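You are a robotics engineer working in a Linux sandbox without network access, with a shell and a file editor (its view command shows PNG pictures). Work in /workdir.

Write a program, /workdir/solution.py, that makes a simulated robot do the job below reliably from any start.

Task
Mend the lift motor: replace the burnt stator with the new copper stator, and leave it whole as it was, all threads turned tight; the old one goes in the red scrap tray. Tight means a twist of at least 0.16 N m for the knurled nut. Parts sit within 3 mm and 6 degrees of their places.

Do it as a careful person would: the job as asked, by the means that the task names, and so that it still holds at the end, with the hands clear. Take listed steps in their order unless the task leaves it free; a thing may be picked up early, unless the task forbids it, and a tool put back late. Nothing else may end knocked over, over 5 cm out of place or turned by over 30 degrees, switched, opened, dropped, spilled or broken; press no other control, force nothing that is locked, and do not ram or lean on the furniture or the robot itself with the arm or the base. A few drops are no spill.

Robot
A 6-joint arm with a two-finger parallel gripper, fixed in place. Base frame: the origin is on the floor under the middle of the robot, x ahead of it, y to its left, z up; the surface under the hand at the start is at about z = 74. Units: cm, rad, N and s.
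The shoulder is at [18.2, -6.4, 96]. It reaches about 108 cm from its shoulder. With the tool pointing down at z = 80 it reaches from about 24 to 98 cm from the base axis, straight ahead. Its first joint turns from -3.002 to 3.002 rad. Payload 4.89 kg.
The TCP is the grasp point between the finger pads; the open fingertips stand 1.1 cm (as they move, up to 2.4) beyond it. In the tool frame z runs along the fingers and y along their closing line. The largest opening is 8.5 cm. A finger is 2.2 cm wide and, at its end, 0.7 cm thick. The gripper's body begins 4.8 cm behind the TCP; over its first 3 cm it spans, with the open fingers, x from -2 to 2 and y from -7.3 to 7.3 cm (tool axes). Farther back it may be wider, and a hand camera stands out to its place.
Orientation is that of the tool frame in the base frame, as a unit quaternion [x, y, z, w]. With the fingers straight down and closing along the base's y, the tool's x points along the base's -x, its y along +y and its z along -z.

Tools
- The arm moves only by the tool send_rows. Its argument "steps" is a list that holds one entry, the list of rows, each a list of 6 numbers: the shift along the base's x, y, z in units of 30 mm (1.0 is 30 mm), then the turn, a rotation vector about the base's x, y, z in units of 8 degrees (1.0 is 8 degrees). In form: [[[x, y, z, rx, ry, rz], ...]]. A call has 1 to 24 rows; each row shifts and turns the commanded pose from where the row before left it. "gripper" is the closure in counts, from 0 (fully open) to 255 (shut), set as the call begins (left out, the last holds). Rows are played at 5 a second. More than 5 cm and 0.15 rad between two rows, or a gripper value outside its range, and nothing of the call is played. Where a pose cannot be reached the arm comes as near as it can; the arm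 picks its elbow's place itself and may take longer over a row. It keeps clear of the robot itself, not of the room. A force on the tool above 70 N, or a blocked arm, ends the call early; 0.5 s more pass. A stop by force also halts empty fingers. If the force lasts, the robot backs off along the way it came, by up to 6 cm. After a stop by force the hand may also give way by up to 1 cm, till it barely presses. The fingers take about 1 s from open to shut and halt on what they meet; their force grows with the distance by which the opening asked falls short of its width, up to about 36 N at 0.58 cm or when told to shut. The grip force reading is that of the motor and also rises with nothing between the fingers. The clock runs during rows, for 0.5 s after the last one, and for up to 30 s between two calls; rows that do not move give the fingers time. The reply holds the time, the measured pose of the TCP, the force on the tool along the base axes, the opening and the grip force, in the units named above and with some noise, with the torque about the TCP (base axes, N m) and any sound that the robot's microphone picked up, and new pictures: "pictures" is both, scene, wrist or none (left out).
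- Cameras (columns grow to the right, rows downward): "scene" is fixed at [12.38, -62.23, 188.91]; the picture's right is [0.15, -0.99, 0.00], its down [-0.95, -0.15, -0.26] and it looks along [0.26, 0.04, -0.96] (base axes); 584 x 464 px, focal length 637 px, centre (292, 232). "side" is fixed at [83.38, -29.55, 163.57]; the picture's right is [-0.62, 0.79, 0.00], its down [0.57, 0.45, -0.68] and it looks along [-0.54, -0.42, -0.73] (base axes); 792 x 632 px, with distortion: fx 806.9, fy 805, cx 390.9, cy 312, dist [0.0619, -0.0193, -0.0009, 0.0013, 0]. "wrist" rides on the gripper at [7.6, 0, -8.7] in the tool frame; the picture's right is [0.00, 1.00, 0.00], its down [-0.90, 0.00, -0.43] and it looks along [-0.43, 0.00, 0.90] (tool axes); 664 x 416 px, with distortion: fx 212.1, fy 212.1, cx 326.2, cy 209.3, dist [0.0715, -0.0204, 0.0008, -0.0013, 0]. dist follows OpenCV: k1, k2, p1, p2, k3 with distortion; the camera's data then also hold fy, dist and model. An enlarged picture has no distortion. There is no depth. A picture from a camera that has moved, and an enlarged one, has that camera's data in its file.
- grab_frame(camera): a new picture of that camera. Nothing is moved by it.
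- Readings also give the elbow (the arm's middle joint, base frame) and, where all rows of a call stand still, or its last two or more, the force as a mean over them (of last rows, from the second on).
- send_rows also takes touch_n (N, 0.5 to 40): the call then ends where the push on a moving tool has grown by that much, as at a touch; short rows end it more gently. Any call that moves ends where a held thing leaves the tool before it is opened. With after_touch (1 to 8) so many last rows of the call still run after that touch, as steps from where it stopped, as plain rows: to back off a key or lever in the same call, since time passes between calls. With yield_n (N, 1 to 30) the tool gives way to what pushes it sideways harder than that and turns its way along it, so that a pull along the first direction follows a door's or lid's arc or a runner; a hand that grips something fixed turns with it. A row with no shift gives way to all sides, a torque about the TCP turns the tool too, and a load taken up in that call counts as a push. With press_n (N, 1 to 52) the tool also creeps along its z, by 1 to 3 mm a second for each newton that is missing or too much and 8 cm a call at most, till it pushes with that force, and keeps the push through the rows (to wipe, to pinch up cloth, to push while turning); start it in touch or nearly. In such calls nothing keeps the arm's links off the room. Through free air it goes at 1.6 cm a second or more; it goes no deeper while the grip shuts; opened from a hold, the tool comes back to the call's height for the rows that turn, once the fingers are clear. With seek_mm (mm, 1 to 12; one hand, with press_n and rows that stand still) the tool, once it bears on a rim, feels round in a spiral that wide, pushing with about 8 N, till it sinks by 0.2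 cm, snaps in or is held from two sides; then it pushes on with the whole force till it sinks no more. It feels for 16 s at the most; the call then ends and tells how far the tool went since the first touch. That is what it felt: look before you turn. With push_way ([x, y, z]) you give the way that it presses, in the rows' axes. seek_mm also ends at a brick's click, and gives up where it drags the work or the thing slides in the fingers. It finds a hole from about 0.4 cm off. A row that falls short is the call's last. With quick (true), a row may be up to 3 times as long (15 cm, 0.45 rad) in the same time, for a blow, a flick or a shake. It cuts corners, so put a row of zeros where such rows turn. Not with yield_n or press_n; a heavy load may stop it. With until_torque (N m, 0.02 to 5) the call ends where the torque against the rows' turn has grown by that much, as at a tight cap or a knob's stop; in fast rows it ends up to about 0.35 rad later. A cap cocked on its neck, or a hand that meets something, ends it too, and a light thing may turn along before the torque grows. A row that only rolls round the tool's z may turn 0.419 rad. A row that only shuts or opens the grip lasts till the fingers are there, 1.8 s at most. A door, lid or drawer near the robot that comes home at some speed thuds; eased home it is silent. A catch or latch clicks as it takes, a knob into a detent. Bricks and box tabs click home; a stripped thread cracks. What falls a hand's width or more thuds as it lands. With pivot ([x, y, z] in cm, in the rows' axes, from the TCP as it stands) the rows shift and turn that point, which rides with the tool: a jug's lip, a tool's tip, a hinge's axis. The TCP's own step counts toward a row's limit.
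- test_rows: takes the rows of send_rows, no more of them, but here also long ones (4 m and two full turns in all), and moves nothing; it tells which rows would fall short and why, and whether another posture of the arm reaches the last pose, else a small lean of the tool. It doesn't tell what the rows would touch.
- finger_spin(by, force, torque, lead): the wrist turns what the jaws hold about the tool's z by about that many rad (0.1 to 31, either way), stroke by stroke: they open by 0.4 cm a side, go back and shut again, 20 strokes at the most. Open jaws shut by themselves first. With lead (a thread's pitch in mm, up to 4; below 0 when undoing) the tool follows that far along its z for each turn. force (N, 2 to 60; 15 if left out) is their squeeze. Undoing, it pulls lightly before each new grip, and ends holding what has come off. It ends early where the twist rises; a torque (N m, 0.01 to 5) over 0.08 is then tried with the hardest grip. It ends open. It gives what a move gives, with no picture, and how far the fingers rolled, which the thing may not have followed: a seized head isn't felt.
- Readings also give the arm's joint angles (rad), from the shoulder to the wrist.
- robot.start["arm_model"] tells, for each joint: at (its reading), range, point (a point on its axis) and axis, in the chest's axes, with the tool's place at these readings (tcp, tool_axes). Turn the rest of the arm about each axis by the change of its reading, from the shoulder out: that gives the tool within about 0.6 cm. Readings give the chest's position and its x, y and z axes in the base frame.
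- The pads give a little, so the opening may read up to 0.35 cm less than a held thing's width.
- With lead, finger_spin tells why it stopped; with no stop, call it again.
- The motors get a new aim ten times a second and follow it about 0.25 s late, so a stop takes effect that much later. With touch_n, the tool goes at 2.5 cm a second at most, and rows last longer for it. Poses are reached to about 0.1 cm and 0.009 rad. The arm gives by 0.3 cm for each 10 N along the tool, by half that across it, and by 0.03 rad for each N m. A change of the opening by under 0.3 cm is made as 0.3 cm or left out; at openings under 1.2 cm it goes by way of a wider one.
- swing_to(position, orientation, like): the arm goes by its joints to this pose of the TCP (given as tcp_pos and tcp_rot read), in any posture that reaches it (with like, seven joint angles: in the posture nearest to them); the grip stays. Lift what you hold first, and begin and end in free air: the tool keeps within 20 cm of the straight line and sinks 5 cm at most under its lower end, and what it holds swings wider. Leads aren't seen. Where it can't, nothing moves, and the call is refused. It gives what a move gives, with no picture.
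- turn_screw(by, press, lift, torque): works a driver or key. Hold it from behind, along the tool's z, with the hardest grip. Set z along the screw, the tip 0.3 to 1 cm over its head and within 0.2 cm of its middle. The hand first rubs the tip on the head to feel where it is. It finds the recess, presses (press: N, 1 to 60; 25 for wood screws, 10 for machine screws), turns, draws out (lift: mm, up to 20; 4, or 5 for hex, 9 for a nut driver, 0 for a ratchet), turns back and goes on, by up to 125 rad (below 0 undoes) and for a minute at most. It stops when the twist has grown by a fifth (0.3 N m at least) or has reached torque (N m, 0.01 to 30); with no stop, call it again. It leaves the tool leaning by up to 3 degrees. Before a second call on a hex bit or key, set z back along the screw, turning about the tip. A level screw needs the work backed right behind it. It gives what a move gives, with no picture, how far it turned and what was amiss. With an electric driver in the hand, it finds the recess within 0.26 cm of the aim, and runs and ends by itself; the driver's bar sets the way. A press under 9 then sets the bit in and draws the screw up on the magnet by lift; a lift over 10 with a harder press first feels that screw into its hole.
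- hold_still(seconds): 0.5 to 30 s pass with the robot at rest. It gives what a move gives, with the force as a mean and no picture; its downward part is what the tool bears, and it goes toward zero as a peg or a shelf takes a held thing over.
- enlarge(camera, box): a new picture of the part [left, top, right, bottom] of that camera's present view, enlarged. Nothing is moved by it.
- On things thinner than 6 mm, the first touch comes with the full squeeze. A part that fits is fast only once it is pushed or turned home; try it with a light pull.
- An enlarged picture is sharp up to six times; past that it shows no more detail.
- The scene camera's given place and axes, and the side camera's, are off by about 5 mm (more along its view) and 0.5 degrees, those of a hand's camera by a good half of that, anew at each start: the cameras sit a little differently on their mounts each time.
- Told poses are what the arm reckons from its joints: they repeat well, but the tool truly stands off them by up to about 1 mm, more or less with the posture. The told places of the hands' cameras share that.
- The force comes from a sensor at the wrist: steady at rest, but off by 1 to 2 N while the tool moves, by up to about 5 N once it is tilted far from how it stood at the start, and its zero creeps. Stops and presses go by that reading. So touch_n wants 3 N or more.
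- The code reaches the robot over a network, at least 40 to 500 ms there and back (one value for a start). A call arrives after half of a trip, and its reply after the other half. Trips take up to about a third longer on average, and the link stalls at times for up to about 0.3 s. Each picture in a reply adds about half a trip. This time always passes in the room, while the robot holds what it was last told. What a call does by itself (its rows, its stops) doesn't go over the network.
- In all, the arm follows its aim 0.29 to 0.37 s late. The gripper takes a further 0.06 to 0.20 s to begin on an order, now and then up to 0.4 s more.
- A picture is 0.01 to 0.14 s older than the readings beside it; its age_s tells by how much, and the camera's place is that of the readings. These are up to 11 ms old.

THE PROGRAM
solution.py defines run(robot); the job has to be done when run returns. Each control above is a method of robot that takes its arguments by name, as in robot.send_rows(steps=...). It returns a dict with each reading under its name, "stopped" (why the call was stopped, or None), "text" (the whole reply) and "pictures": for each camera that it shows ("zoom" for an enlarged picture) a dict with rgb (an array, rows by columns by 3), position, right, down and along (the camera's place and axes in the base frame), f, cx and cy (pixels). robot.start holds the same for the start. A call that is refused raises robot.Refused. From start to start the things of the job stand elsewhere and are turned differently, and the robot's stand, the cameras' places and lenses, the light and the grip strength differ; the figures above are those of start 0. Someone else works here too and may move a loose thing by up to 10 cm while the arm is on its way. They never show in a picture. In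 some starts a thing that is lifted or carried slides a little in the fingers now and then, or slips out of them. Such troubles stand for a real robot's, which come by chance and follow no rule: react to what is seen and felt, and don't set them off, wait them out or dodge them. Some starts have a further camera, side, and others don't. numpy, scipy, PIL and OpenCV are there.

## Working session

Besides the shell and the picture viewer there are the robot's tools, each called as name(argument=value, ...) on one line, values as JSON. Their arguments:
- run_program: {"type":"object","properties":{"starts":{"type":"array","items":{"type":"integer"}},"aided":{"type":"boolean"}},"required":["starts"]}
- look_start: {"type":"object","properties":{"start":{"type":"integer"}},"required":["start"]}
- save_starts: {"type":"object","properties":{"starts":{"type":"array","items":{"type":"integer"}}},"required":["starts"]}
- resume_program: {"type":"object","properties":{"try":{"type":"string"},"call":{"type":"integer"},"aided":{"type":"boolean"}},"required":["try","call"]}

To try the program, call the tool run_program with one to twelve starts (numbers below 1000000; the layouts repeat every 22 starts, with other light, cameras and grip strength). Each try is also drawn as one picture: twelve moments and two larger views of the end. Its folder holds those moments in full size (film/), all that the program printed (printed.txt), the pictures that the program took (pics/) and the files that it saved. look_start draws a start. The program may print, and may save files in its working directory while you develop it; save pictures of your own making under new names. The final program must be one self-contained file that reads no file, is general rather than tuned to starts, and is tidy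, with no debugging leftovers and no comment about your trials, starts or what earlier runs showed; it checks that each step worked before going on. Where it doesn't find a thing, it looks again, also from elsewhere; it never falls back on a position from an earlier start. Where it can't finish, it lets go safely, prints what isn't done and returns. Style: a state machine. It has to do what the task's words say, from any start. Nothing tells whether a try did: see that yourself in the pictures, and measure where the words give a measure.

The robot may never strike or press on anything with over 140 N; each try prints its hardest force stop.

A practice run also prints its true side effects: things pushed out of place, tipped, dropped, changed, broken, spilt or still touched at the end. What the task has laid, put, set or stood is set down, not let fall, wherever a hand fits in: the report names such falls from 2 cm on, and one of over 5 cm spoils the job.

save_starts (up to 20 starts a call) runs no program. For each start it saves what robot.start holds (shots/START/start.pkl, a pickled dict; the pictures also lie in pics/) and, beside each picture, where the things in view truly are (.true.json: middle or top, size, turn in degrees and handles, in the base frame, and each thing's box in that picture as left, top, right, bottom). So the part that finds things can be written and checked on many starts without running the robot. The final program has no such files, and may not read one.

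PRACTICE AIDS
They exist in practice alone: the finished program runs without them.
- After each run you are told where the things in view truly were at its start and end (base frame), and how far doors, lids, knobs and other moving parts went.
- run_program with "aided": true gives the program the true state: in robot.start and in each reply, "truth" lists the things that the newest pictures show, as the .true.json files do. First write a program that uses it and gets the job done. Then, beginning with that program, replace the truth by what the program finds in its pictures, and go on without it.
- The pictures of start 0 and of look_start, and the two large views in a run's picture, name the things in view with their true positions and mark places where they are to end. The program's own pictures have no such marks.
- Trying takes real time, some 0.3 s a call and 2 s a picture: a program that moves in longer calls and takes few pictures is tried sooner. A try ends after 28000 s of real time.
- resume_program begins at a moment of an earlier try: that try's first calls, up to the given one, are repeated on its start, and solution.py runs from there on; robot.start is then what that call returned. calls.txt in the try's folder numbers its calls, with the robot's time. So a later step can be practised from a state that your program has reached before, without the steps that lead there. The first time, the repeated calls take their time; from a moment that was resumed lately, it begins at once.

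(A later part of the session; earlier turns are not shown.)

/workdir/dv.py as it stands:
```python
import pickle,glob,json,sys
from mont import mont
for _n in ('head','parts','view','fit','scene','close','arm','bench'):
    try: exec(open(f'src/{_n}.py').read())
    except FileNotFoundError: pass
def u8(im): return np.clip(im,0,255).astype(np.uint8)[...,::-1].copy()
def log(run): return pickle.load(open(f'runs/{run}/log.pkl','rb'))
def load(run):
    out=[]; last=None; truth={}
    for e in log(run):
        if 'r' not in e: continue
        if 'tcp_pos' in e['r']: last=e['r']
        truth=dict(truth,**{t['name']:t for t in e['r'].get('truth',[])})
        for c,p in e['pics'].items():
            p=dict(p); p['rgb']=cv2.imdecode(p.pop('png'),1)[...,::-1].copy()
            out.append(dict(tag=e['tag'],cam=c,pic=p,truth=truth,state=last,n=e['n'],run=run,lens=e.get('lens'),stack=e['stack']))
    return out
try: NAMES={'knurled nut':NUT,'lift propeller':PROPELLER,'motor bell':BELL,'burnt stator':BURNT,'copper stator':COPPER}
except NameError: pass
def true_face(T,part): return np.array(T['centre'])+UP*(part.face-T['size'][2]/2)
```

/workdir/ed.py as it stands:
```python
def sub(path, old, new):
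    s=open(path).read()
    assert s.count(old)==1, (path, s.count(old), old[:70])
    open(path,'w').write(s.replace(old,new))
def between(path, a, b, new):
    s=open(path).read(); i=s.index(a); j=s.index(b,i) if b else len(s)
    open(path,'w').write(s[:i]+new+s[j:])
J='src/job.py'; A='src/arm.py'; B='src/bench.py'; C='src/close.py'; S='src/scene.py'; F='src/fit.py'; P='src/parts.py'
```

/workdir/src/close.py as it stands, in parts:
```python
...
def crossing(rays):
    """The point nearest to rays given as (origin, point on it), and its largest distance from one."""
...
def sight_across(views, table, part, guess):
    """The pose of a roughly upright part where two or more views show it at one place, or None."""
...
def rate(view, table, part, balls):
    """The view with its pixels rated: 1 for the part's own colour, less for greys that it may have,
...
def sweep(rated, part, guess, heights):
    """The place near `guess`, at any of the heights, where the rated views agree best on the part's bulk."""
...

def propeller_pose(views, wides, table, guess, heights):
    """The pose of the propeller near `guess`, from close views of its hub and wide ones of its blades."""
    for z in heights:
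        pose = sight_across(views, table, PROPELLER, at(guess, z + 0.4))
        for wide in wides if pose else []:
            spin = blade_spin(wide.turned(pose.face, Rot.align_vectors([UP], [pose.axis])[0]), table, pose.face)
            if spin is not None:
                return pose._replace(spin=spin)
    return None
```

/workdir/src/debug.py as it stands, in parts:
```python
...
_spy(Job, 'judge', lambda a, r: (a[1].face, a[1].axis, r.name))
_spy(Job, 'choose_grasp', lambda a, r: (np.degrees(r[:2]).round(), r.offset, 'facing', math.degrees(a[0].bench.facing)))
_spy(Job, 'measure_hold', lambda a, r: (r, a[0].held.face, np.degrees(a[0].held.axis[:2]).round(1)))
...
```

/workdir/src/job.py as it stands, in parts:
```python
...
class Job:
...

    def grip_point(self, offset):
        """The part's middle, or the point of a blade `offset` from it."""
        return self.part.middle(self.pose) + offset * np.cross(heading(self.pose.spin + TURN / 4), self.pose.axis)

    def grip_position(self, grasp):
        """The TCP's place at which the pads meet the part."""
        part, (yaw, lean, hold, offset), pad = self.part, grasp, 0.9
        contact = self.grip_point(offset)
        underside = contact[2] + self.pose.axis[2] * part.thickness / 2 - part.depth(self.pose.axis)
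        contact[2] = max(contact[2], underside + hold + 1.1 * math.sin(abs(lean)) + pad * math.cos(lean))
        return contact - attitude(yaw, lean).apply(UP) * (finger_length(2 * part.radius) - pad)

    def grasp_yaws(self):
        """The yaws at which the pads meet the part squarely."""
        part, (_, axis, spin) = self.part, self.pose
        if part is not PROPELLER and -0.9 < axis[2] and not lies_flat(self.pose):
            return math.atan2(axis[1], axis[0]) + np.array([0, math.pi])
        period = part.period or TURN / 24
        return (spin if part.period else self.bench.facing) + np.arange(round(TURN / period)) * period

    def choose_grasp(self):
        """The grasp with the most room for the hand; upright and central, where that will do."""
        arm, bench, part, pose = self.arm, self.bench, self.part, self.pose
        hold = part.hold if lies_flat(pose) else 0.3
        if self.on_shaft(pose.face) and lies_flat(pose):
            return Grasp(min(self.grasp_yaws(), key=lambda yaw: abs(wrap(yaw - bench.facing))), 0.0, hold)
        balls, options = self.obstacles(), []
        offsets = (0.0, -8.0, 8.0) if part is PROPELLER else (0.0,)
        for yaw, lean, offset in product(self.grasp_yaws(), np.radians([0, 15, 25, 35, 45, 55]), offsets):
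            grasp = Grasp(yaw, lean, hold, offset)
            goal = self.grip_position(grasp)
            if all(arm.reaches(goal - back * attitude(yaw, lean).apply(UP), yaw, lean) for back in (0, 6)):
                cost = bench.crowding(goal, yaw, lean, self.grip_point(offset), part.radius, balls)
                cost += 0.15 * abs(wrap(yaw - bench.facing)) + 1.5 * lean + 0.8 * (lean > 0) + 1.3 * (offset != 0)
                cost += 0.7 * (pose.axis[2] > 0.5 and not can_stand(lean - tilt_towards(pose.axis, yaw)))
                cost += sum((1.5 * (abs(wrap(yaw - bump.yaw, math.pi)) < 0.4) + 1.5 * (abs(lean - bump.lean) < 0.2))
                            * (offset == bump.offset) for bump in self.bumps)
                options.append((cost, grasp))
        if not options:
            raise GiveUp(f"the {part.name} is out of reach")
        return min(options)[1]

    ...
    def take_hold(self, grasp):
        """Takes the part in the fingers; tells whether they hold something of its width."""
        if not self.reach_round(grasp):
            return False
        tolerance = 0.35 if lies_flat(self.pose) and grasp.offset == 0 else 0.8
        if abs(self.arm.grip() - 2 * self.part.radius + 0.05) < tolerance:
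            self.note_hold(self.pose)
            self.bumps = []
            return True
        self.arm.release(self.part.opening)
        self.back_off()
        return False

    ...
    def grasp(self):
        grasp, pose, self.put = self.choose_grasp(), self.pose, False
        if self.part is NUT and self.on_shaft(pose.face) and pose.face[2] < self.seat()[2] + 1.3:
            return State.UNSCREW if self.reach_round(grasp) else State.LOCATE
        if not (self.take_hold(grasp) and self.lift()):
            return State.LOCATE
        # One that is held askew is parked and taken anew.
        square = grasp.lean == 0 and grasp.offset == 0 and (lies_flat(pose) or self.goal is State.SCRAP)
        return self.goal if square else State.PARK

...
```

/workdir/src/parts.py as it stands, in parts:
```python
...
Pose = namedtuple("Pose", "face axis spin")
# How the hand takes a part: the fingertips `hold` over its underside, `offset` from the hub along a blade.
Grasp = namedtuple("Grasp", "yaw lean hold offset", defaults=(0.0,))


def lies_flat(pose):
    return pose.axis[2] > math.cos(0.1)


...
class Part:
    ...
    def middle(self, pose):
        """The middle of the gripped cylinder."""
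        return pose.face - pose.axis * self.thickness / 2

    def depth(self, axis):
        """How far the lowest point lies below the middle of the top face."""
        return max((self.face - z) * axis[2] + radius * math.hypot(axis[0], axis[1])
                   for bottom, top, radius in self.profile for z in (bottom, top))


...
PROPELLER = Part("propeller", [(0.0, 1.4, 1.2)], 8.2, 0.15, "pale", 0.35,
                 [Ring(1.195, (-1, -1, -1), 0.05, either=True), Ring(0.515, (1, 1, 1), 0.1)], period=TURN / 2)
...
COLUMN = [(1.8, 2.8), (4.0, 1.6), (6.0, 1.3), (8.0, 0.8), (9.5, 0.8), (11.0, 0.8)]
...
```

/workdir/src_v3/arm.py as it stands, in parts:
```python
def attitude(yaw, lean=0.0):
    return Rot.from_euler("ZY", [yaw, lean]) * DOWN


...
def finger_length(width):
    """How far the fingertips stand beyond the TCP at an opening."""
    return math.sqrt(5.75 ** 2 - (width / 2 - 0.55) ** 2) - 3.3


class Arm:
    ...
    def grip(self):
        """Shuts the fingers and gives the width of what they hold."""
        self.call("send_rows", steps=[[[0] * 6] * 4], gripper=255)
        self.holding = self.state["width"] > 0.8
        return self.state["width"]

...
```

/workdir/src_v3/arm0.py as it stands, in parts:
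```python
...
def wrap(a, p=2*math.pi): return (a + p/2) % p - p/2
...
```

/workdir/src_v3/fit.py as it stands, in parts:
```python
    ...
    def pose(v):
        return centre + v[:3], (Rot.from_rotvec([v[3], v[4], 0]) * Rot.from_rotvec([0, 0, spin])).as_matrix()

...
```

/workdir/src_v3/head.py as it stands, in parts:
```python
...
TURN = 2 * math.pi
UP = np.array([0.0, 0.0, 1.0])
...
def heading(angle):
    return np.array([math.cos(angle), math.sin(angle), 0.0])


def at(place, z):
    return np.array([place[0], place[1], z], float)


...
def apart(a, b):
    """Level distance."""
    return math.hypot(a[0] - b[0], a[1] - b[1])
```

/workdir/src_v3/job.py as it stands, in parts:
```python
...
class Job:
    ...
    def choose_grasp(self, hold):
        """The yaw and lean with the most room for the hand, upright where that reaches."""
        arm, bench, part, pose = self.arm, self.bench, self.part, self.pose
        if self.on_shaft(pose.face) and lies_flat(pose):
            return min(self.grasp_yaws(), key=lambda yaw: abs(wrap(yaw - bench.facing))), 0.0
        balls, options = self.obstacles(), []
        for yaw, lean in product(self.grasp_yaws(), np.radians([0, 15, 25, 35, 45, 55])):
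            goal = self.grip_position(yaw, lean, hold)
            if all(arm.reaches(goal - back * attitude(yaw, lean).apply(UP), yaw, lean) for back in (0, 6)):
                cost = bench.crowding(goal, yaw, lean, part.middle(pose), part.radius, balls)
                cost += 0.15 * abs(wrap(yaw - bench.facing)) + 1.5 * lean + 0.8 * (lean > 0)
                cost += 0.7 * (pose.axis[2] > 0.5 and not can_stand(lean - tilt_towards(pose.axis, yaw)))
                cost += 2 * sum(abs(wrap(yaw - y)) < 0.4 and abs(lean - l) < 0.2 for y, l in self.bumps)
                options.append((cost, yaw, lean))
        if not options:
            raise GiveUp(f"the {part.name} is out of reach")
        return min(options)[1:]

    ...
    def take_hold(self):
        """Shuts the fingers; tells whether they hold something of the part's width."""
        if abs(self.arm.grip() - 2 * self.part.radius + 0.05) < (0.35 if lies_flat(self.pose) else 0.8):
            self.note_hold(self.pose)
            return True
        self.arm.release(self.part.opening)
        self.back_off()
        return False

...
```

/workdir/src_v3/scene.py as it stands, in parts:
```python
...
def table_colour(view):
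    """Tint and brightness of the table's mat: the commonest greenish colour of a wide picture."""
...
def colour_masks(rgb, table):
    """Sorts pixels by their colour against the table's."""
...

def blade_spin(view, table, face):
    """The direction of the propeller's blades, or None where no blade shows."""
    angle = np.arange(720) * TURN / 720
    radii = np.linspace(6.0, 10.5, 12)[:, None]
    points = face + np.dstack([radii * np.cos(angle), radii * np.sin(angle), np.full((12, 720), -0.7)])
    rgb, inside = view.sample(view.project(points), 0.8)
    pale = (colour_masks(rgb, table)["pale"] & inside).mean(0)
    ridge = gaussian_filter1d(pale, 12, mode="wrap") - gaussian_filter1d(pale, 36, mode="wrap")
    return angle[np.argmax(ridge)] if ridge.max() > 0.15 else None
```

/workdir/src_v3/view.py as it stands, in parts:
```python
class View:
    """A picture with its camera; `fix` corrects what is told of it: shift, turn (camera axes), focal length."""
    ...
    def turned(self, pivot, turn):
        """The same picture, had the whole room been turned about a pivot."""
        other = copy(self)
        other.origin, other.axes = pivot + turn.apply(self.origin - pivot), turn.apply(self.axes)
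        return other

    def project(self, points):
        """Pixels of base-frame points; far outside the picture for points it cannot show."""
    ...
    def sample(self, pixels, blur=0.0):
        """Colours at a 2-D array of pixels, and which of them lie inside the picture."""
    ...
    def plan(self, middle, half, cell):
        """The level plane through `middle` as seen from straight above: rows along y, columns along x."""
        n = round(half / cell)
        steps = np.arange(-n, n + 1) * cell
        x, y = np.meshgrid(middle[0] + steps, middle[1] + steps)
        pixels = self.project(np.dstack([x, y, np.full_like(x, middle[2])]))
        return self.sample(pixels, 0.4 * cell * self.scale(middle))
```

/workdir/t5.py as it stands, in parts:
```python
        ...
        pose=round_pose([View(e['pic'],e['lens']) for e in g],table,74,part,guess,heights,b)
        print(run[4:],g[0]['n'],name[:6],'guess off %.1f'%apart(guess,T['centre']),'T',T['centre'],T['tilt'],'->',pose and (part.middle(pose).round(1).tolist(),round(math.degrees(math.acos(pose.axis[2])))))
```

View /workdir/m.png

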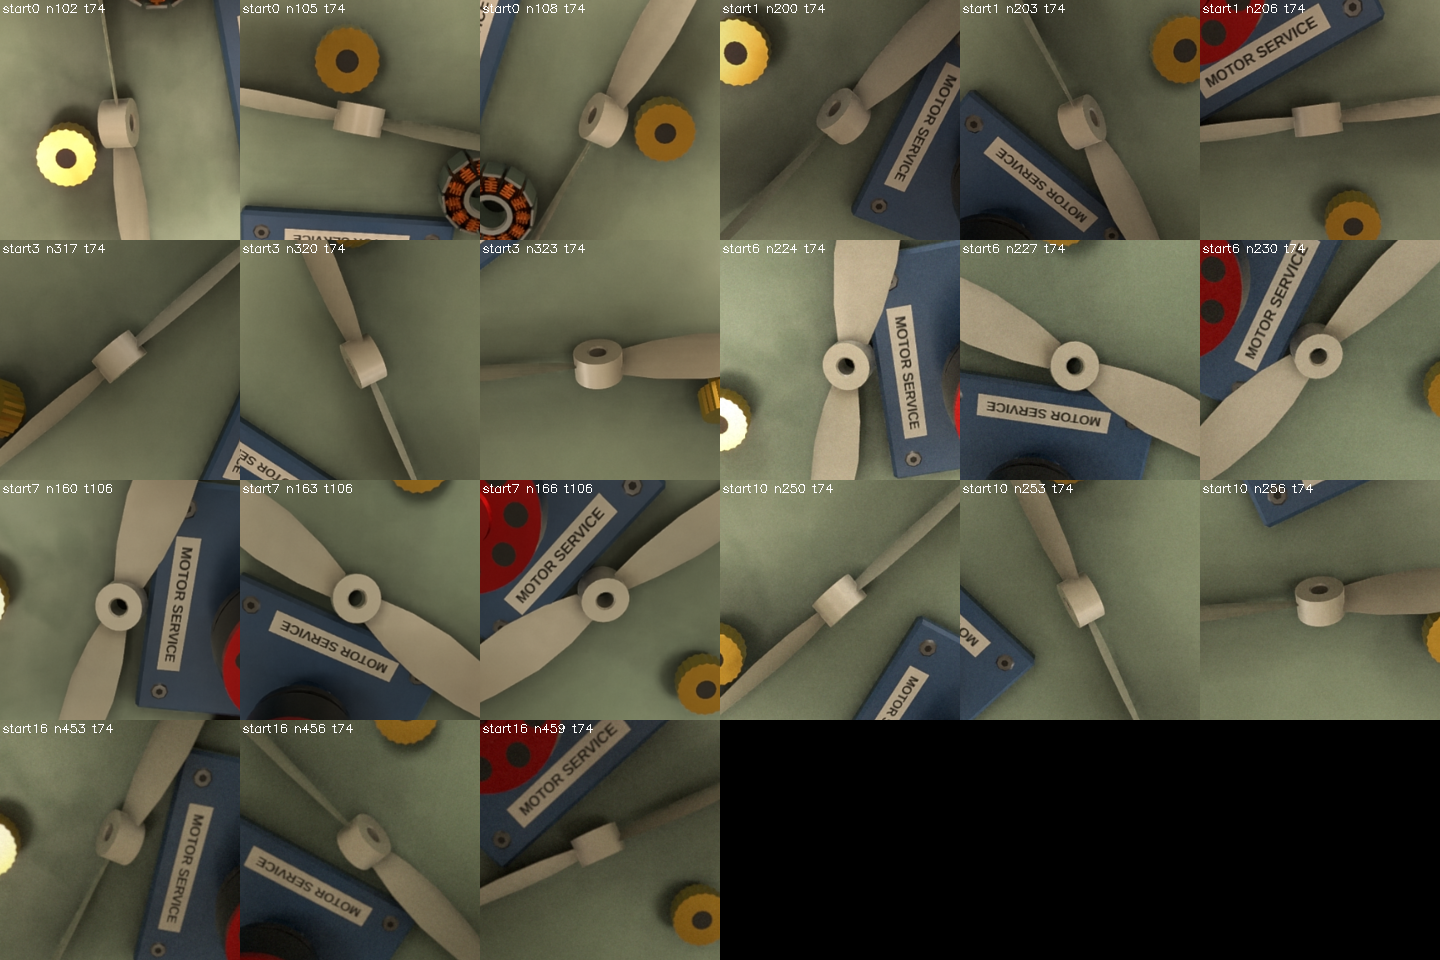

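```bash
cd /workdir && for s in 1 3 6 7 9 10 16 4; do echo "== $s"; python3 - <<E
import pickle
on=False; last=None; k=0
for e in pickle.load(open('runs/020_start$s/log.pkl','rb')):
    if 'note' in e:
        t=e['note']
        if t.startswith('FAULT'): on=True
        if on and 'choose_grasp' in t and 'prop' in tag: print('  ',t.strip()[13:40],end=' '); k+=1
        continue
    tag=e['tag']; r=e['r']
    if on and 'prop' in tag:
        if e['stack'][0]=='grip': print('w',r['width'],end=' ')
        elif r.get('stopped') and 'tcp_pos' in r and e['stack'][1]!='set_down': print('stop',e['stack'][1],r['tcp_pos'][2],end=' ')
        for t in r.get('truth',[]):
            if t['name']=='lift propeller':
                v=(t['centre'],t['yaw'],t['tilt'])
                if v!=last and not tag.startswith(('park','mount')): print('\n',e['n'],v,end=''); last=v
    if k>9: break
print()
E
done 2>&1 | cut -c1-330
```

```text
== 1

 56 ([48.1, -61.6, 88.7], 179.0, 0)
 59 ([47.0, -55.1, 74.7], 172.0, 0)   [352.   0.] 8.0 facing 360. w 0.73 
 163 ([47.1, -54.4, 75.4], 174.0, 28)
 164 ([47.1, -56.2, 74.7], 164.0, 0)   [345.   0.] 8.0 facing 360. w 0.73 
 173 ([47.4, -55.6, 75.5], 166.0, 30)
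 174 ([47.0, -57.3, 74.9], 159.0, 13)   [340.   0.] -8.0 facing 360 w 0.17 
 192 ([47.1, -57.5, 75.4], 159.0, 75)
 193 ([47.1, -57.4, 75.3], 159.0, 74)
== 3

 159 ([39.1, -59.9, 88.6], 180.0, 0)
 160 ([39.0, -59.6, 88.7], 177.0, 10)
 161 ([39.0, -59.6, 86.2], 177.0, 10)
 162 ([39.3, -50.4, 76.8], -149.0, 13)   [212.   0.] 8.0 facing 360. w 0.17 
 197 ([39.1, -50.5, 75.9], -148.0, 76)
 198 ([38.4, -49.5, 74.7], -160.0, 0)   [201.   0.] -8.0 facing 360 w 0.67 
 213 ([38.7, -50.4, 75.4], -158.0, 28)
 214 ([37.8, -49.2, 74.7], -150.0, 0)   [391.   0.] 8.0 facing 360. w 0.2 
 223 ([37.5, -48.7, 74.8], -150.0, 8)
 224 ([38.6, -50.5, 74.7], -153.0, 2)
 225 ([38.8, -51.0, 74.7], -158.0, 0)   [382.   0.] 8.0 facing 360. w 0.76 
 233 ([38.5, -50.4, 75.4], -156.0, 30)
 234 ([39.3, -52.2, 74.7], -178.0, 0)   [364.   0.] 8.0 facing 360. w 0.73 
 243 ([39.3, -51.6, 75.4], -175.0, 26)
 244 ([39.6, -53.4, 74.7], 175.0, 0)   [176.   0.] -8.0 facing 360 w 0.64 
 254 ([39.6, -54.2, 75.4], 176.0, 28)
 255 ([39.6, -52.4, 74.7], 168.0, 0)   [168.   0.] -8.0 facing 360 w 0.67 
 266 ([39.5, -53.3, 75.6], 170.0, 37)
 267 ([39.3, -52.2, 74.7], 170.0, 0)   [352.   0.] 8.0 facing 360. w 0.73 
 277 ([39.5, -51.5, 75.4], 173.0, 26)
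 278 ([39.4, -53.5, 74.7], 154.0, 0)   [155.   0.] -8.0 facing 360 w 0.64 
 288 ([39.1, -54.2, 75.6], 156.0, 39)
 289 ([39.4, -53.1, 75.4], 152.0, 57)   [330.   0.] -8.0 facing 360 
== 6

 159 ([50.0, -62.5, 88.6], 179.0, 1)
 160 ([49.4, -62.5, 88.8], 179.0, 20)
 162 ([48.8, -56.7, 74.7], -178.0, 0)   [363.   0.] 8.0 facing 360. w 0.57 
 186 ([48.8, -56.2, 75.3], -177.0, 23)
 187 ([49.0, -58.1, 74.7], 174.0, 0)   [355.   0.] 8.0 facing 360. w 0.65 
 196 ([49.1, -57.4, 75.4], 176.0, 28)
 197 ([49.2, -58.7, 75.1], 167.0, 25)   [346.   0.] -8.0 facing 360 w 0.0 
 215 ([49.2, -58.7, 75.0], 160.0, 16)
 216 ([49.2, -58.7, 75.0], 161.0, 16)   [342.   0.] -8.0 facing 360 w 0.16 
 235 ([49.2, -58.8, 75.9], 161.0, 75)
 236 ([49.5, -58.3, 75.3], 162.0, 74)stop hover 90.65 
== 7

 149 ([47.9, -58.5, 88.6], -180.0, 0)
 150 ([47.9, -58.4, 88.6], -180.0, 0)
 151 ([47.9, -58.4, 84.1], -180.0, 0)
 152 ([47.9, -58.6, 75.0], 168.0, 165)   [347.   0.] -8.0 facing 361 w 0.17 
 171 ([47.9, -58.5, 76.0], 168.0, 105)
 172 ([48.0, -58.3, 75.0], 169.0, 166)   [348.   0.] -8.0 facing 361 w 0.17 
 190 ([47.9, -58.2, 76.0], 168.0, 105)
 191 ([47.9, -58.9, 75.2], 168.0, 148)   [346.   0.] -8.0 facing 361 w 0.17 
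 210 ([48.1, -58.8, 75.6], 167.0, 105)
 211 ([48.2, -58.5, 75.3], 168.0, 106)
== 9

 190 ([38.1, -74.7, 88.6], 180.0, 0)
 191 ([38.1, -74.6, 88.6], 180.0, 0)
 192 ([38.1, -74.6, 88.5], 180.0, 0)
 193 ([39.8, -85.0, 74.7], 173.0, 0)   [353.   0.] 8.0 facing 360. w 0.64 
 223 ([39.9, -84.4, 75.4], 175.0, 28)
 224 ([39.9, -86.0, 74.7], 176.0, 0)   [356.   0.] 8.0 facing 360. w 0.6 
 233 ([40.0, -85.3, 75.4], 177.0, 28)
 234 ([40.1, -86.9, 74.7], -176.0, 0)   [186.  25.] 0.0 facing 360. stop reach_round 78.54    [186.  15.] -8.0 facing 360 stop reach_round 78.85    [186.  45.] 8.0 facing 360. w 0.16 
 266 ([39.9, -87.0, 75.9], -176.0, 73)
 267 ([39.8, -85.4, 74.7], 161.0, 0)   [342.   0.] 8.0 facing 360. w 0.69 
 278 ([40.1, -84.8, 75.5], 164.0, 34)
 279 ([39.6, -86.8, 74.7], -176.0, 0)   [186.  45.] 8.0 facing 360. w 0.48 
 289 ([39.7, -88.2, 75.4], -171.0, 28)
 290 ([39.4, -85.9, 74.7], 169.0, 0)   [350.   0.] 8.0 facing 360. w 0.16 
 301 ([39.4, -86.3, 75.9], 169.0, 73)
 302 ([39.2, -87.9, 74.7], -177.0, 0)   [185.  55.] 0.0 facing 360. stop reach_round 79.32    [185.  35.] -8.0 facing 360 
== 10

 213 ([53.9, -64.7, 88.6], -180.0, 0)
 214 ([54.0, -64.8, 88.6], -180.0, 0)
 215 ([53.9, -64.8, 88.6], -180.0, 0)
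 216 ([53.2, -55.8, 74.7], 162.0, 0)   [163.   0.] -8.0 facing 361 w 0.59 
 241 ([53.0, -56.7, 75.6], 164.0, 40)
 242 ([53.0, -55.8, 75.3], 161.0, 74)
== 16

 150 ([52.8, -56.5, 88.7], 180.0, 0)
 151 ([52.3, -56.5, 88.9], -180.0, 15)
 152 ([52.3, -56.5, 84.3], -180.0, 15)
 153 ([51.8, -57.7, 74.7], -170.0, 0)   [371.   0.] 8.0 facing 361. w 0.61 
 163 ([51.7, -57.1, 75.4], -168.0, 27)
 164 ([52.2, -58.8, 75.2], 179.0, 27)   [359.   0.] -8.0 facing 361 stop reach_round 76.2 w 0.17 
 183 ([52.2, -58.7, 75.8], 179.0, 75)
 184 ([52.4, -59.3, 75.3], 176.0, 40)   [352.   0.] -8.0 facing 361 w 0.17 
 202 ([52.4, -58.9, 75.8], 172.0, 75)
 203 ([52.5, -58.4, 74.9], 175.0, 13)   [356.   0.] -8.0 facing 361 stop reach_round 76.2 w 0.17 
 223 ([52.5, -58.4, 75.9], 175.0, 75)
 224 ([52.6, -57.7, 74.7], -177.0, 0)   [364.   0.] 8.0 facing 361. w 0.65 
 233 ([52.6, -57.0, 75.4], -175.0, 28)
 234 ([52.9, -58.6, 75.0], 172.0, 15)   [353.   0.] -8.0 facing 361 w 0.2 
 252 ([52.9, -58.7, 75.9], 173.0, 73)
 253 ([53.0, -59.1, 75.3], 170.0, 38)   [346.   0.] -8.0 facing 361 w 0.17 
 271 ([53.1, -58.6, 75.9], 166.0, 75)
 272 ([53.2, -58.5, 75.0], 164.0, 15)   [344.   0.] -8.0 facing 361 w 0.44 
 291 ([53.5, -58.0, 75.8], 165.0, 54)
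 292 ([53.6, -58.7, 75.0], 161.0, 16)   [342.   0.] -8.0 facing 361 w 0.2 
 310 ([53.7, -58.6, 75.9], 162.0, 72)
 311 ([54.2, -57.8, 75.3], 164.0, 74)   [8. 0.] -8.0 facing 361.0 
== 4

 55 ([42.8, -51.6, 88.6], 180.0, 0)
 56 ([42.8, -53.4, 90.0], -179.0, 75)
 57 ([42.8, -53.4, 87.5], -179.0, 75)
 58 ([42.2, -51.3, 84.8], 174.0, 76)
 59 ([42.4, -51.3, 87.3], 176.0, 76)
 60 ([44.1, -58.1, 75.0], 136.0, 165)   [495.  45.] 0.0 facing 361. stop reach_round 76.99 w 0.0 
 109 ([45.1, -58.6, 75.1], 124.0, 173)
 110 ([45.2, -58.6, 75.0], 124.0, 165)   [483.  25.] 0.0 facing 361. stop reach_round 77.23 w 2.48 
 132 ([45.2, -58.6, 75.0], 124.0, 164)
 133 ([45.1, -58.7, 77.0], 124.0, 164)
 134 ([44.0, -56.9, 81.5], 124.0, 164)
 135 ([44.0, -56.9, 87.9], 124.0, 164)
 142 ([45.6, -42.7, 74.7], 2.0, 180)   [362.   0.] 0.0 facing 361. w 2.4 
 228 ([45.6, -42.8, 74.7], 2.0, 180)
 229 ([45.6, -42.8, 76.6], 2.0, 180)
 230 ([45.7, -42.7, 88.7], 2.0, 180)
 237 ([43.1, -65.5, 82.9], 2.0, 180)
```

```bash
cd /workdir && python3 - <<'E'
import pickle,glob,numpy as np
NM={'knurled nut':'knurled nut','propeller':'lift propeller','bell':'motor bell','burnt stator':'burnt stator','copper stator':'copper stator'}
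runs=0
for d in sorted(glob.glob('runs/0*_start*')):
    try: L=pickle.load(open(d+'/log.pkl','rb'))
    except Exception: continue
    R=[e for e in L if isinstance(e,dict) and 'r' in e]
    if not R or 'tag' not in R[0]: continue
    runs+=1
    T={t['name']:t for t in R[0]['r'].get('truth',[])}
    ax=np.array(T.get('motor bell',{}).get('centre',[0,0,0]))
    for i,e in enumerate(R):
        r=e['r']
        if 'left the tool' in (r.get('stopped') or '') and e['stack'][0]!='grip':
            part=' '.join(e['tag'].split()[1:]); land=None
            for f in R[i+1:i+60]:
                for t in f['r'].get('truth',[]):
                    if t['name']==NM.get(part) and land is None and t['centre'][2]<r['tcp_pos'][2]-1.5: land=t
            p=np.array(r['tcp_pos'])
            print(d[5:],e['tag'],'off %.1f h %.1f'%(np.linalg.norm((p-ax)[:2]),p[2]-74),'->',land and ('off %.1f z %.1f tilt %s'%(np.linalg.norm((np.array(land['centre'])-ax)[:2]),land['centre'][2]-74,land['tilt'])))
print(runs)
E
```

```text
Traceback (most recent call last):
  File "<stdin>", line 14, in <module>
KeyError: 'stack'
```

```bash
cd /workdir && cat > slips.py <<'E'
import pickle,glob,numpy as np
NM={'knurled nut':'knurled nut','propeller':'lift propeller','bell':'motor bell','burnt stator':'burnt stator','copper stator':'copper stator'}
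runs=0
for d in sorted(glob.glob('runs/0*_start*')):
    try: L=pickle.load(open(d+'/log.pkl','rb'))
    except Exception: continue
    R=[e for e in L if isinstance(e,dict) and 'r' in e]
    if not R or 'stack' not in R[0]: continue
    runs+=1
    T={t['name']:t for t in R[0]['r'].get('truth',[])}
    ax=np.array(T.get('motor bell',{}).get('centre',[0,0,0]))
    for i,e in enumerate(R):
        r=e['r']
        if 'left the tool' in (r.get('stopped') or '') and e['stack'][0]!='grip':
            part=' '.join(e['tag'].split()[1:]); land=None
            for f in R[i+1:i+60]:
                for t in f['r'].get('truth',[]):
                    if t['name']==NM.get(part) and land is None and t['centre'][2]<r['tcp_pos'][2]-1.5: land=t
            p=np.array(r['tcp_pos'])
            print(d[5:],e['tag'],e['stack'][1],'off %.1f h %.1f'%(np.linalg.norm((p-ax)[:2]),p[2]-74),'->',land and ('off %.1f z %.1f tilt %s'%(np.linalg.norm((np.array(land['centre'])-ax)[:2]),land['centre'][2]-74,land['tilt'])))
print(runs)
E
python3 slips.py
```

```text
013_start1 grasp bell rise_to off 0.1 h 15.8 -> off 0.0 z 6.5 tilt 0
014_start14 park bell set_down off 16.4 h 11.0 -> off 12.1 z 1.7 tilt 180
014_start18 grasp bell rise_to off 17.5 h 16.5 -> off 22.6 z 2.0 tilt 6
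014_start18 park bell set_down off 18.9 h 16.6 -> off 23.7 z 1.7 tilt 0
017_start28 scrap burnt stator hover off 0.3 h 16.5 -> off 0.0 z 5.6 tilt 0
017_start28 grasp copper stator rise_to off 22.2 h 16.0 -> off 22.3 z 1.0 tilt 0
017_start37 park knurled nut set_down off 13.9 h 16.6 -> off 11.0 z 1.1 tilt 0
018_start1 park knurled nut set_down off 14.8 h 7.6 -> off 14.8 z 1.1 tilt 180
018_start10 grasp copper stator rise_to off 16.1 h 8.3 -> off 16.1 z 1.0 tilt 0
018_start3 grasp bell rise_to off 17.9 h 9.3 -> off 17.7 z 1.7 tilt 0
018_start3 grasp bell rise_to off 17.8 h 8.0 -> off 17.7 z 1.7 tilt 0
018_start6 park bell set_down off 14.8 h 16.5 -> off 27.5 z 1.7 tilt 180
018_start6 turn_over bell set_down off 37.5 h 8.5 -> off 41.3 z 1.7 tilt 180
019_start10 park copper stator set_down off 16.5 h 6.7 -> off 16.0 z 1.0 tilt 0
019_start10 grasp bell rise_to off 17.5 h 16.5 -> off 18.3 z 1.7 tilt 0
019_start13 grasp copper stator rise_to off 16.1 h 12.5 -> off 16.2 z 1.0 tilt 180
019_start6 park propeller set_down off 22.3 h 10.6 -> off 20.7 z 0.7 tilt 180
020_start10 grasp copper stator rise_to off 19.2 h 16.5 -> off 19.1 z 1.0 tilt 0
020_start13 grasp burnt stator rise_to off 0.2 h 13.8 -> off 0.0 z 5.6 tilt 0
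020_start3 grasp bell rise_to off 17.7 h 13.1 -> off 18.6 z 1.7 tilt 0
020_start6 grasp copper stator rise_to off 22.3 h 11.1 -> off 22.8 z 1.0 tilt 0
64
```

```bash
cd /workdir && python3 - <<'E'
from ed import *
sub(P,'''# How the hand takes a part: the fingertips `hold` over its underside, `offset` from the hub along a blade.
Grasp = namedtuple("Grasp", "yaw lean hold offset", defaults=(0.0,))
''','''# How the hand takes a part: its attitude, and the height of the fingertips over the part's lowest point.
Grasp = namedtuple("Grasp", "yaw lean hold")
''')
between(J,'    def grip_point(self, offset):','    def grasp_yaws(self):','''    def grip_position(self, grasp):
        """The TCP's place at which the pads meet the part's middle, or as near above it as the table allows."""
        part, pose, (yaw, lean, hold), pad = self.part, self.pose, grasp, 0.9
        lowest = pose.face[2] - part.depth(pose.axis)
        contact = part.middle(pose)
        contact[2] = max(contact[2], lowest + hold + 1.1 * math.sin(abs(lean)) + pad * math.cos(lean))
        return contact - attitude(yaw, lean).apply(UP) * (finger_length(2 * part.radius) - pad)

''')
sub(J,'''"""The grasp with the most room for the hand; upright and central, where that will do."""''','''"""The grasp with the most room for the hand, upright where that will do."""''')
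sub(J,'''        offsets = (0.0, -8.0, 8.0) if part is PROPELLER else (0.0,)
        for yaw, lean, offset in product(self.grasp_yaws(), np.radians([0, 15, 25, 35, 45, 55]), offsets):
            grasp = Grasp(yaw, lean, hold, offset)
''','''        for yaw, lean in product(self.grasp_yaws(), np.radians([0, 15, 25, 35, 45, 55])):
            grasp = Grasp(yaw, lean, hold)
''')
sub(J,"self.grip_point(offset), part.radius","part.middle(pose), part.radius")
sub(J," + 0.8 * (lean > 0) + 1.3 * (offset != 0)"," + 0.8 * (lean > 0)")
sub(J,'''                cost += sum((1.5 * (abs(wrap(yaw - bump.yaw, math.pi)) < 0.4) + 1.5 * (abs(lean - bump.lean) < 0.2))
                            * (offset == bump.offset) for bump in self.bumps)
''','''                cost += sum(1.5 * (abs(wrap(yaw - bump.yaw, math.pi)) < 0.4) + (abs(lean - bump.lean) < 0.2)
                            for bump in self.bumps)
''')
sub(J,'''        tolerance = 0.35 if lies_flat(self.pose) and grasp.offset == 0 else 0.8
        if abs(self.arm.grip() - 2 * self.part.radius + 0.05) < tolerance:''','''        if abs(self.arm.grip() - 2 * self.part.radius + 0.05) < (0.35 if lies_flat(self.pose) else 0.8):''')
sub(J,"square = grasp.lean == 0 and grasp.offset == 0 and (","square = grasp.lean == 0 and (")
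sub('src/debug.py',"(np.degrees(r[:2]).round(), r.offset, 'facing'","(np.degrees(r[:2]).round(), 'facing'")
between(S,'def blade_spin(view, table, face):',None,'') if False else None
s=open(S).read(); i=s.index('def blade_spin(')
open(S,'w').write(s[:i]+'''def blade_signs(view, table, face):
    """For each half degree round the propeller's hub, how much a blade seems to point that way."""
    angle = np.arange(720) * TURN / 720
    radii = np.linspace(6.0, 10.5, 12)[:, None]
    points = face + np.dstack([radii * np.cos(angle), radii * np.sin(angle), np.full((12, 720), -0.7)])
    rgb, inside = view.sample(view.project(points), 0.8)
    pale = (colour_masks(rgb, table)["pale"] & inside).mean(0)
    return gaussian_filter1d(pale, 12, mode="wrap") - gaussian_filter1d(pale, 36, mode="wrap")


def blade_spin(view, table, face):
    """The direction of the propeller's blades, or None where no blade shows."""
    signs = blade_signs(view, table, face)
    return np.argmax(signs) * TURN / len(signs) if signs.max() > 0.15 else None
''')
E
cat > t6.py <<'E'
from dv import *
for run in sys.argv[1:]:
    L=load(run); LL=log(run); table=table_colour(View([e for e in L if e['cam']=='wrist'][0]['pic'],rows=228))
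    ax=np.array(LL[0]['r']['truth'][[t['name'] for t in LL[0]['r']['truth']].index('motor bell')]['centre']); ax[2]=74
    balls=np.array([np.r_[ax+z*UP,r] for z,r in COLUMN])
    tr=[(e['n'],t) for e in LL if 'r' in e for t in e['r'].get('truth',[]) if t['name']=='lift propeller']
    es=[e for e in L if e['tag'].startswith('examine prop')]
    seen=0
    for i in range(0,len(es)-5,6):
        vs=[View(e['pic'],e['lens']) for e in es[i:i+6:2]]; ws=[View(e['pic'],e['lens'],rows=228) for e in es[i+1:i+6:2]]
        n=es[i]['n']; P=[t for k,t in tr if k<=n][-1]
        if P['centre'][2]>80: P=[t for k,t in tr if k>n][0]
        g=crossing([(v.origin,v.origin+v.axes[2]) for v in vs])[0]; g=np.mean([e['state']['tcp_pos'] for e in es[i:i+6:2]],0)
        rated=[rate(v,table,PROPELLER,balls) for v in vs]
        m=sweep(rated,PROPELLER,g,[75.3])
        s=np.max([blade_signs(w,table,m+0.7*UP) for w in ws],0).reshape(2,-1).min(0)
        bulk=[v.plan(m,0.6,0.1)[0].mean() for v in rated]
        print(run[4:],n,'tilt',P['tilt'],'guess off %.1f'%apart(g,P['centre']),'err %.1f'%apart(m,P['centre']),'both %.2f'%s.max(),'dspin %.0f'%math.degrees(wrap(np.argmax(s)*TURN/720-math.radians(P['yaw']),math.pi)),'bulk',np.round(bulk,1))
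        seen+=1
        if seen>=7: break
E
python3 t6.py 020_start0 020_start1 020_start3 020_start7 020_start10 020_start16 020_start4
```

```text
start0 73 tilt 74 guess off 9.1 err 7.4 both 0.06 dspin -63 bulk [1.  0.9 0.9]
start0 87 tilt 74 guess off 23.2 err 22.6 both 0.36 dspin 12 bulk [1.  1.  0.6]
start0 102 tilt 74 guess off 0.8 err 0.1 both 0.07 dspin -1 bulk [1. 1. 1.]
start0 118 tilt 74 guess off 21.5 err 28.2 both 0.16 dspin -19 bulk [1. 1. 1.]
start0 135 tilt 74 guess off 28.6 err 32.7 both 0.00 dspin 7 bulk [-1. -1. -1.]
start0 152 tilt 74 guess off 20.2 err 25.3 both 0.00 dspin 7 bulk [-1. -1. -1.]
start0 168 tilt 74 guess off 6.2 err 0.2 both 0.04 dspin -5 bulk [1. 1. 1.]
start1 67 tilt 0 guess off 6.6 err 7.4 both 0.05 dspin -10 bulk [1. 1. 1.]
start1 181 tilt 13 guess off 1.1 err 5.8 both 0.04 dspin -2 bulk [1. 1. 1.]
start1 200 tilt 74 guess off 0.2 err 0.1 both 0.26 dspin -1 bulk [1. 1. 1.]
start1 216 tilt 74 guess off 22.1 err 23.0 both 0.34 dspin 20 bulk [1. 1. 1.]
start1 232 tilt 74 guess off 18.2 err 27.2 both 0.18 dspin 18 bulk [1.  0.9 0.5]
start1 247 tilt 74 guess off 13.1 err 18.4 both 0.02 dspin 44 bulk [0.6 0.5 0.3]
start1 262 tilt 74 guess off 18.3 err 9.7 both 0.00 dspin 21 bulk [-1. -1. -1.]
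start3 171 tilt 13 guess off 9.5 err 11.2 both 0.08 dspin -79 bulk [0.9 0.9 0.7]
start3 185 tilt 13 guess off 0.5 err 6.6 both 0.00 dspin -13 bulk [1. 1. 1.]
start3 298 tilt 57 guess off 0.4 err 0.1 both 0.40 dspin 2 bulk [1.  1.  0.9]
start3 317 tilt 74 guess off 0.1 err 0.2 both 0.19 dspin 1 bulk [1. 1. 1.]
start3 333 tilt 74 guess off 29.2 err 27.3 both 0.37 dspin 44 bulk [1. 1. 1.]
start3 348 tilt 74 guess off 25.9 err 34.6 both 0.29 dspin 66 bulk [1. 1. 1.]
start3 364 tilt 74 guess off 27.1 err 34.6 both 0.00 dspin 40 bulk [1. 1. 1.]
start7 160 tilt 165 guess off 0.2 err 5.8 both 0.04 dspin -2 bulk [1. 1. 1.]
start7 179 tilt 166 guess off 0.1 err 5.8 both 0.05 dspin -2 bulk [1. 1. 1.]
start7 199 tilt 148 guess off 0.9 err 6.5 both 0.03 dspin -4 bulk [1. 1. 1.]
start7 218 tilt 106 guess off 0.2 err 0.1 both 0.13 dspin -2 bulk [1. 1. 1.]
start7 234 tilt 106 guess off 16.8 err 18.8 both 0.03 dspin -58 bulk [-1. -1. -1.]
start7 251 tilt 106 guess off 26.5 err 31.0 both 0.00 dspin 12 bulk [-1. -1. -1.]
start7 267 tilt 106 guess off 26.2 err 25.2 both 0.02 dspin -57 bulk [1.  1.  0.9]
start10 224 tilt 0 guess off 9.0 err 7.1 both 0.00 dspin 31 bulk [1. 1. 1.]
start10 250 tilt 74 guess off 0.4 err 0.1 both 0.16 dspin 1 bulk [1. 1. 1.]
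start10 266 tilt 74 guess off 21.6 err 28.5 both 0.10 dspin 21 bulk [ 0.2  0.2 -0.2]
start10 280 tilt 74 guess off 7.2 err 0.3 both 0.13 dspin 1 bulk [1. 1. 1.]
start10 296 tilt 74 guess off 33.1 err 39.2 both 0.00 dspin 19 bulk [1.  1.  0.9]
start10 312 tilt 74 guess off 23.4 err 26.3 both 0.01 dspin 32 bulk [0.5 0.5 0.5]
start10 328 tilt 74 guess off 51.6 err 48.9 both 0.00 dspin 19 bulk [-1. -1. -1.]
start16 171 tilt 27 guess off 1.2 err 6.0 both 0.03 dspin -2 bulk [1. 1. 1.]
start16 191 tilt 40 guess off 0.8 err 6.2 both 0.06 dspin 0 bulk [1. 1. 1.]
start16 211 tilt 13 guess off 0.5 err 6.0 both 0.02 dspin 0 bulk [1. 1. 1.]
start16 241 tilt 15 guess off 1.0 err 6.3 both 0.00 dspin 8 bulk [1. 1. 1.]
start16 260 tilt 38 guess off 0.7 err 6.4 both 0.05 dspin 0 bulk [1. 1. 1.]
start16 280 tilt 15 guess off 0.2 err 5.9 both 0.02 dspin -4 bulk [1. 1. 1.]
start16 299 tilt 16 guess off 0.5 err 6.5 both 0.00 dspin 52 bulk [1. 1. 1.]
start4 66 tilt 165 guess off 6.6 err 0.3 both 0.45 dspin -1 bulk [0.9 0.9 0.9]
start4 80 tilt 165 guess off 4.5 err 4.0 both 0.25 dspin -1 bulk [1. 1. 1.]
start4 96 tilt 165 guess off 0.5 err 8.2 both 0.00 dspin 81 bulk [1. 1. 1.]
start4 119 tilt 165 guess off 0.9 err 6.8 both 0.01 dspin 0 bulk [1. 1. 1.]
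```

```bash
cd /workdir && python3 - <<'E'
from ed import *
s=open(S).read(); i=s.index('def blade_signs(')
open(S,'w').write(s[:i]+'''def blade_spin(view, table, face):
    """The direction of the propeller's blades, or None where no blade shows."""
    angle = np.arange(720) * TURN / 720
    radii = np.linspace(6.0, 10.5, 12)[:, None]
    points = face + np.dstack([radii * np.cos(angle), radii * np.sin(angle), np.full((12, 720), -0.7)])
    rgb, inside = view.sample(view.project(points), 0.8)
    pale = (colour_masks(rgb, table)["pale"] & inside).mean(0)
    ridge = gaussian_filter1d(pale, 12, mode="wrap") - gaussian_filter1d(pale, 36, mode="wrap")
    return angle[np.argmax(ridge)] if ridge.max() > 0.15 else None
''')
s=open(C).read(); i=s.index('def propeller_pose(')
open(C,'w').write(s[:i]+'''def propeller_pose(views, wides, table, guess, heights):
    """The pose of the propeller near `guess`, from close views of its hub and wide ones of its blades."""
    for z in heights:
        pose = sight_across(views, table, PROPELLER, at(guess, z + 0.4))
        for wide in wides if pose else []:
            spin = blade_spin(wide.turned(pose.face, Rot.align_vectors([UP], [pose.axis])[0]), table, pose.face)
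            if spin is not None:
                return pose._replace(spin=spin)
    return None


def propeller_on_edge(views, table, level, guess, balls):
    """The pose of a propeller that stands on the edges of its blades: a pale lump on a thin line."""
    rated = [rate(view, table, PROPELLER, balls) for view in views]
    middle = sweep(rated, PROPELLER, guess, [level + 1.3])
    angle = np.arange(120) * TURN / 120
    radii = np.linspace(2.0, 4.0, 6)[:, None]
    points = middle + np.dstack([radii * np.cos(angle), radii * np.sin(angle), np.zeros((6, 120))])
    around = np.mean([view.sample(view.project(points))[0] for view in rated], (0, 1))
    line = gaussian_filter1d(around, 2, mode="wrap").reshape(2, -1).min(0)
    lump = min(view.plan(middle, 0.6, 0.1)[0].mean() for view in rated)
    print('lump %.1f line %.2f around %.2f %.2f'%(lump,line.max(),around.mean(),np.percentile(around,75)),end=' ')
    spin = angle[np.argmax(line)]
    axis = heading(spin + TURN / 4)
    return Pose(middle + axis * PROPELLER.thickness / 2, axis, spin)
''')
s=open('t6.py').read(); i=s.index("        rated=["); j=s.index("        seen+=1")
open('t6.py','w').write(s[:i]+'''        p=propeller_on_edge(vs,table,74,g,balls); m=PROPELLER.middle(p)
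        print(run[4:],n,'tilt',P['tilt'],'err %.1f'%apart(m,P['centre']),'dspin %.0f'%math.degrees(wrap(p.spin-math.radians(P['yaw']),math.pi)),'off %.0f'%apart(m,ax))
'''+s[j:].replace('seen>=7','seen>=20'))
E
python3 t6.py 020_start0 020_start1 020_start3 020_start7 020_start10 020_start16 020_start4 > o.txt; awk '$2>0.6 && $4>-0.4 && $6<0.1' o.txt | sort -k6 -n | cut -c1-100; wc -l o.txt; grep -c 'err 0' o.txt
```

```text
lump 0.9 line 0.03 around -0.81 -1.00 start3 398 tilt 74 err 0.3 dspin 0 off 12
lump 1.0 line 0.05 around -0.81 -1.00 start3 513 tilt 74 err 0.2 dspin 0 off 12
lump 0.9 line -0.02 around -0.80 -1.00 start10 472 tilt 74 err 0.0 dspin 1 off 11
lump 1.0 line -0.07 around -0.80 -1.00 start10 250 tilt 74 err 0.1 dspin -2 off 11
lump 1.0 line -0.11 around -0.80 -1.00 start3 317 tilt 74 err 0.2 dspin -3 off 13
lump 1.0 line -0.18 around -0.79 -0.97 start10 280 tilt 74 err 0.3 dspin 1 off 11
lump 0.9 line -0.01 around -0.72 -1.00 start3 298 tilt 57 err 0.1 dspin 1 off 12
lump 1.0 line -0.38 around -0.70 -0.47 start1 519 tilt 74 err 0.1 dspin 0 off 8
lump 0.7 line 0.30 around -0.66 -0.61 start10 456 tilt 74 err 7.3 dspin 19 off 4
lump 0.7 line 0.83 around -0.64 -0.50 start0 300 tilt 74 err 4.8 dspin 1 off 13
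lump 0.9 line -0.10 around -0.62 -0.30 start0 381 tilt 74 err 0.1 dspin 1 off 11
lump 1.0 line -0.20 around -0.62 -0.30 start0 168 tilt 74 err 0.2 dspin -2 off 11
lump 1.0 line -0.20 around -0.61 -0.25 start0 102 tilt 74 err 0.1 dspin -2 off 11
lump 0.8 line 0.91 around -0.53 -0.18 start10 487 tilt 74 err 3.8 dspin 1 off 11
lump 1.0 line 0.98 around -0.50 -0.27 start16 171 tilt 27 err 6.0 dspin 1 off 10
lump 0.8 line 0.89 around -0.47 0.01 start7 353 tilt 106 err 4.8 dspin 0 off 8
lump 1.0 line 0.93 around -0.47 -0.06 start7 179 tilt 166 err 5.8 dspin -4 off 10
lump 1.0 line 0.97 around -0.47 -0.14 start16 299 tilt 16 err 6.5 dspin -2 off 10
lump 1.0 line 0.98 around -0.47 -0.09 start16 280 tilt 15 err 5.9 dspin 1 off 10
lump 1.0 line -0.26 around -0.46 0.09 start7 408 tilt 106 err 0.4 dspin -6 off 7
lump 1.0 line 0.97 around -0.46 0.00 start1 181 tilt 13 err 5.8 dspin 0 off 12
lump 1.0 line 0.98 around -0.46 -0.10 start7 160 tilt 165 err 5.8 dspin 0 off 10
lump 1.0 line 0.97 around -0.44 0.01 start10 360 tilt 74 err 3.8 dspin 1 off 11
lump 1.0 line 0.97 around -0.43 -0.01 start16 241 tilt 15 err 6.3 dspin -1 off 10
lump 1.0 line 0.98 around -0.43 0.04 start16 211 tilt 13 err 6.0 dspin 2 off 10
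lump 1.0 line 0.96 around -0.40 0.19 start3 185 tilt 13 err 6.6 dspin -1 off 20
lump 0.7 line 0.88 around -0.37 0.16 start1 332 tilt 74 err 4.5 dspin -3 off 7
lump 1.0 line 0.70 around -0.36 0.23 start4 96 tilt 165 err 8.2 dspin 11 off 7
lump 1.0 line 0.98 around -0.36 0.41 start1 67 tilt 0 err 7.4 dspin 2 off 11
lump 0.9 line 0.99 around -0.35 0.18 start4 66 tilt 165 err 0.3 dspin 2 off 8
lump 1.0 line 0.97 around -0.34 0.52 start16 260 tilt 38 err 6.4 dspin -2 off 8
lump 1.0 line 0.99 around -0.33 0.28 start4 119 tilt 165 err 6.8 dspin -4 off 6
lump 1.0 line 0.99 around -0.31 0.65 start7 199 tilt 148 err 6.5 dspin 0 off 8
lump 1.0 line 0.99 around -0.30 0.55 start16 191 tilt 40 err 6.2 dspin 1 off 8
lump 1.0 line 0.92 around -0.26 0.56 start10 224 tilt 0 err 7.1 dspin 6 off 14
lump 1.0 line 0.92 around -0.24 0.87 start4 80 tilt 165 err 4.0 dspin 2 off 6
lump 0.8 line 0.72 around -0.23 0.47 start3 462 tilt 74 err 27.2 dspin 51 off 17
lump 1.0 line 0.98 around -0.12 0.60 start10 504 tilt 74 err 29.8 dspin 19 off 20
lump 0.8 line 0.97 around -0.11 0.61 start10 440 tilt 74 err 37.3 dspin 31 off 26
lump 0.8 line 0.96 around -0.09 0.61 start16 353 tilt 74 err 32.5 dspin 19 off 26
lump 0.8 line 0.93 around -0.08 0.74 start16 525 tilt 74 err 24.1 dspin 16 off 16
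lump 1.0 line 0.96 around -0.08 0.78 start3 557 tilt 74 err 27.7 dspin 42 off 19
lump 1.0 line 0.98 around -0.06 0.67 start0 259 tilt 74 err 23.5 dspin 16 off 13
lump 1.0 line 0.89 around -0.02 0.89 start3 446 tilt 74 err 27.0 dspin 48 off 16
lump 1.0 line -0.28 around 0.00 1.00 start0 327 tilt 74 err 25.9 dspin 64 off 16
lump 0.9 line 0.96 around 0.04 1.00 start10 296 tilt 74 err 39.2 dspin 28 off 28
lump 1.0 line 0.99 around 0.04 1.00 start0 238 tilt 74 err 27.9 dspin 13 off 21
lump 0.9 line 0.95 around 0.05 0.91 start7 267 tilt 106 err 25.2 dspin 21 off 18
lump 1.0 line 0.28 around 0.09 0.86 start3 364 tilt 74 err 34.6 dspin 0 off 30
124 o.txt
19
```

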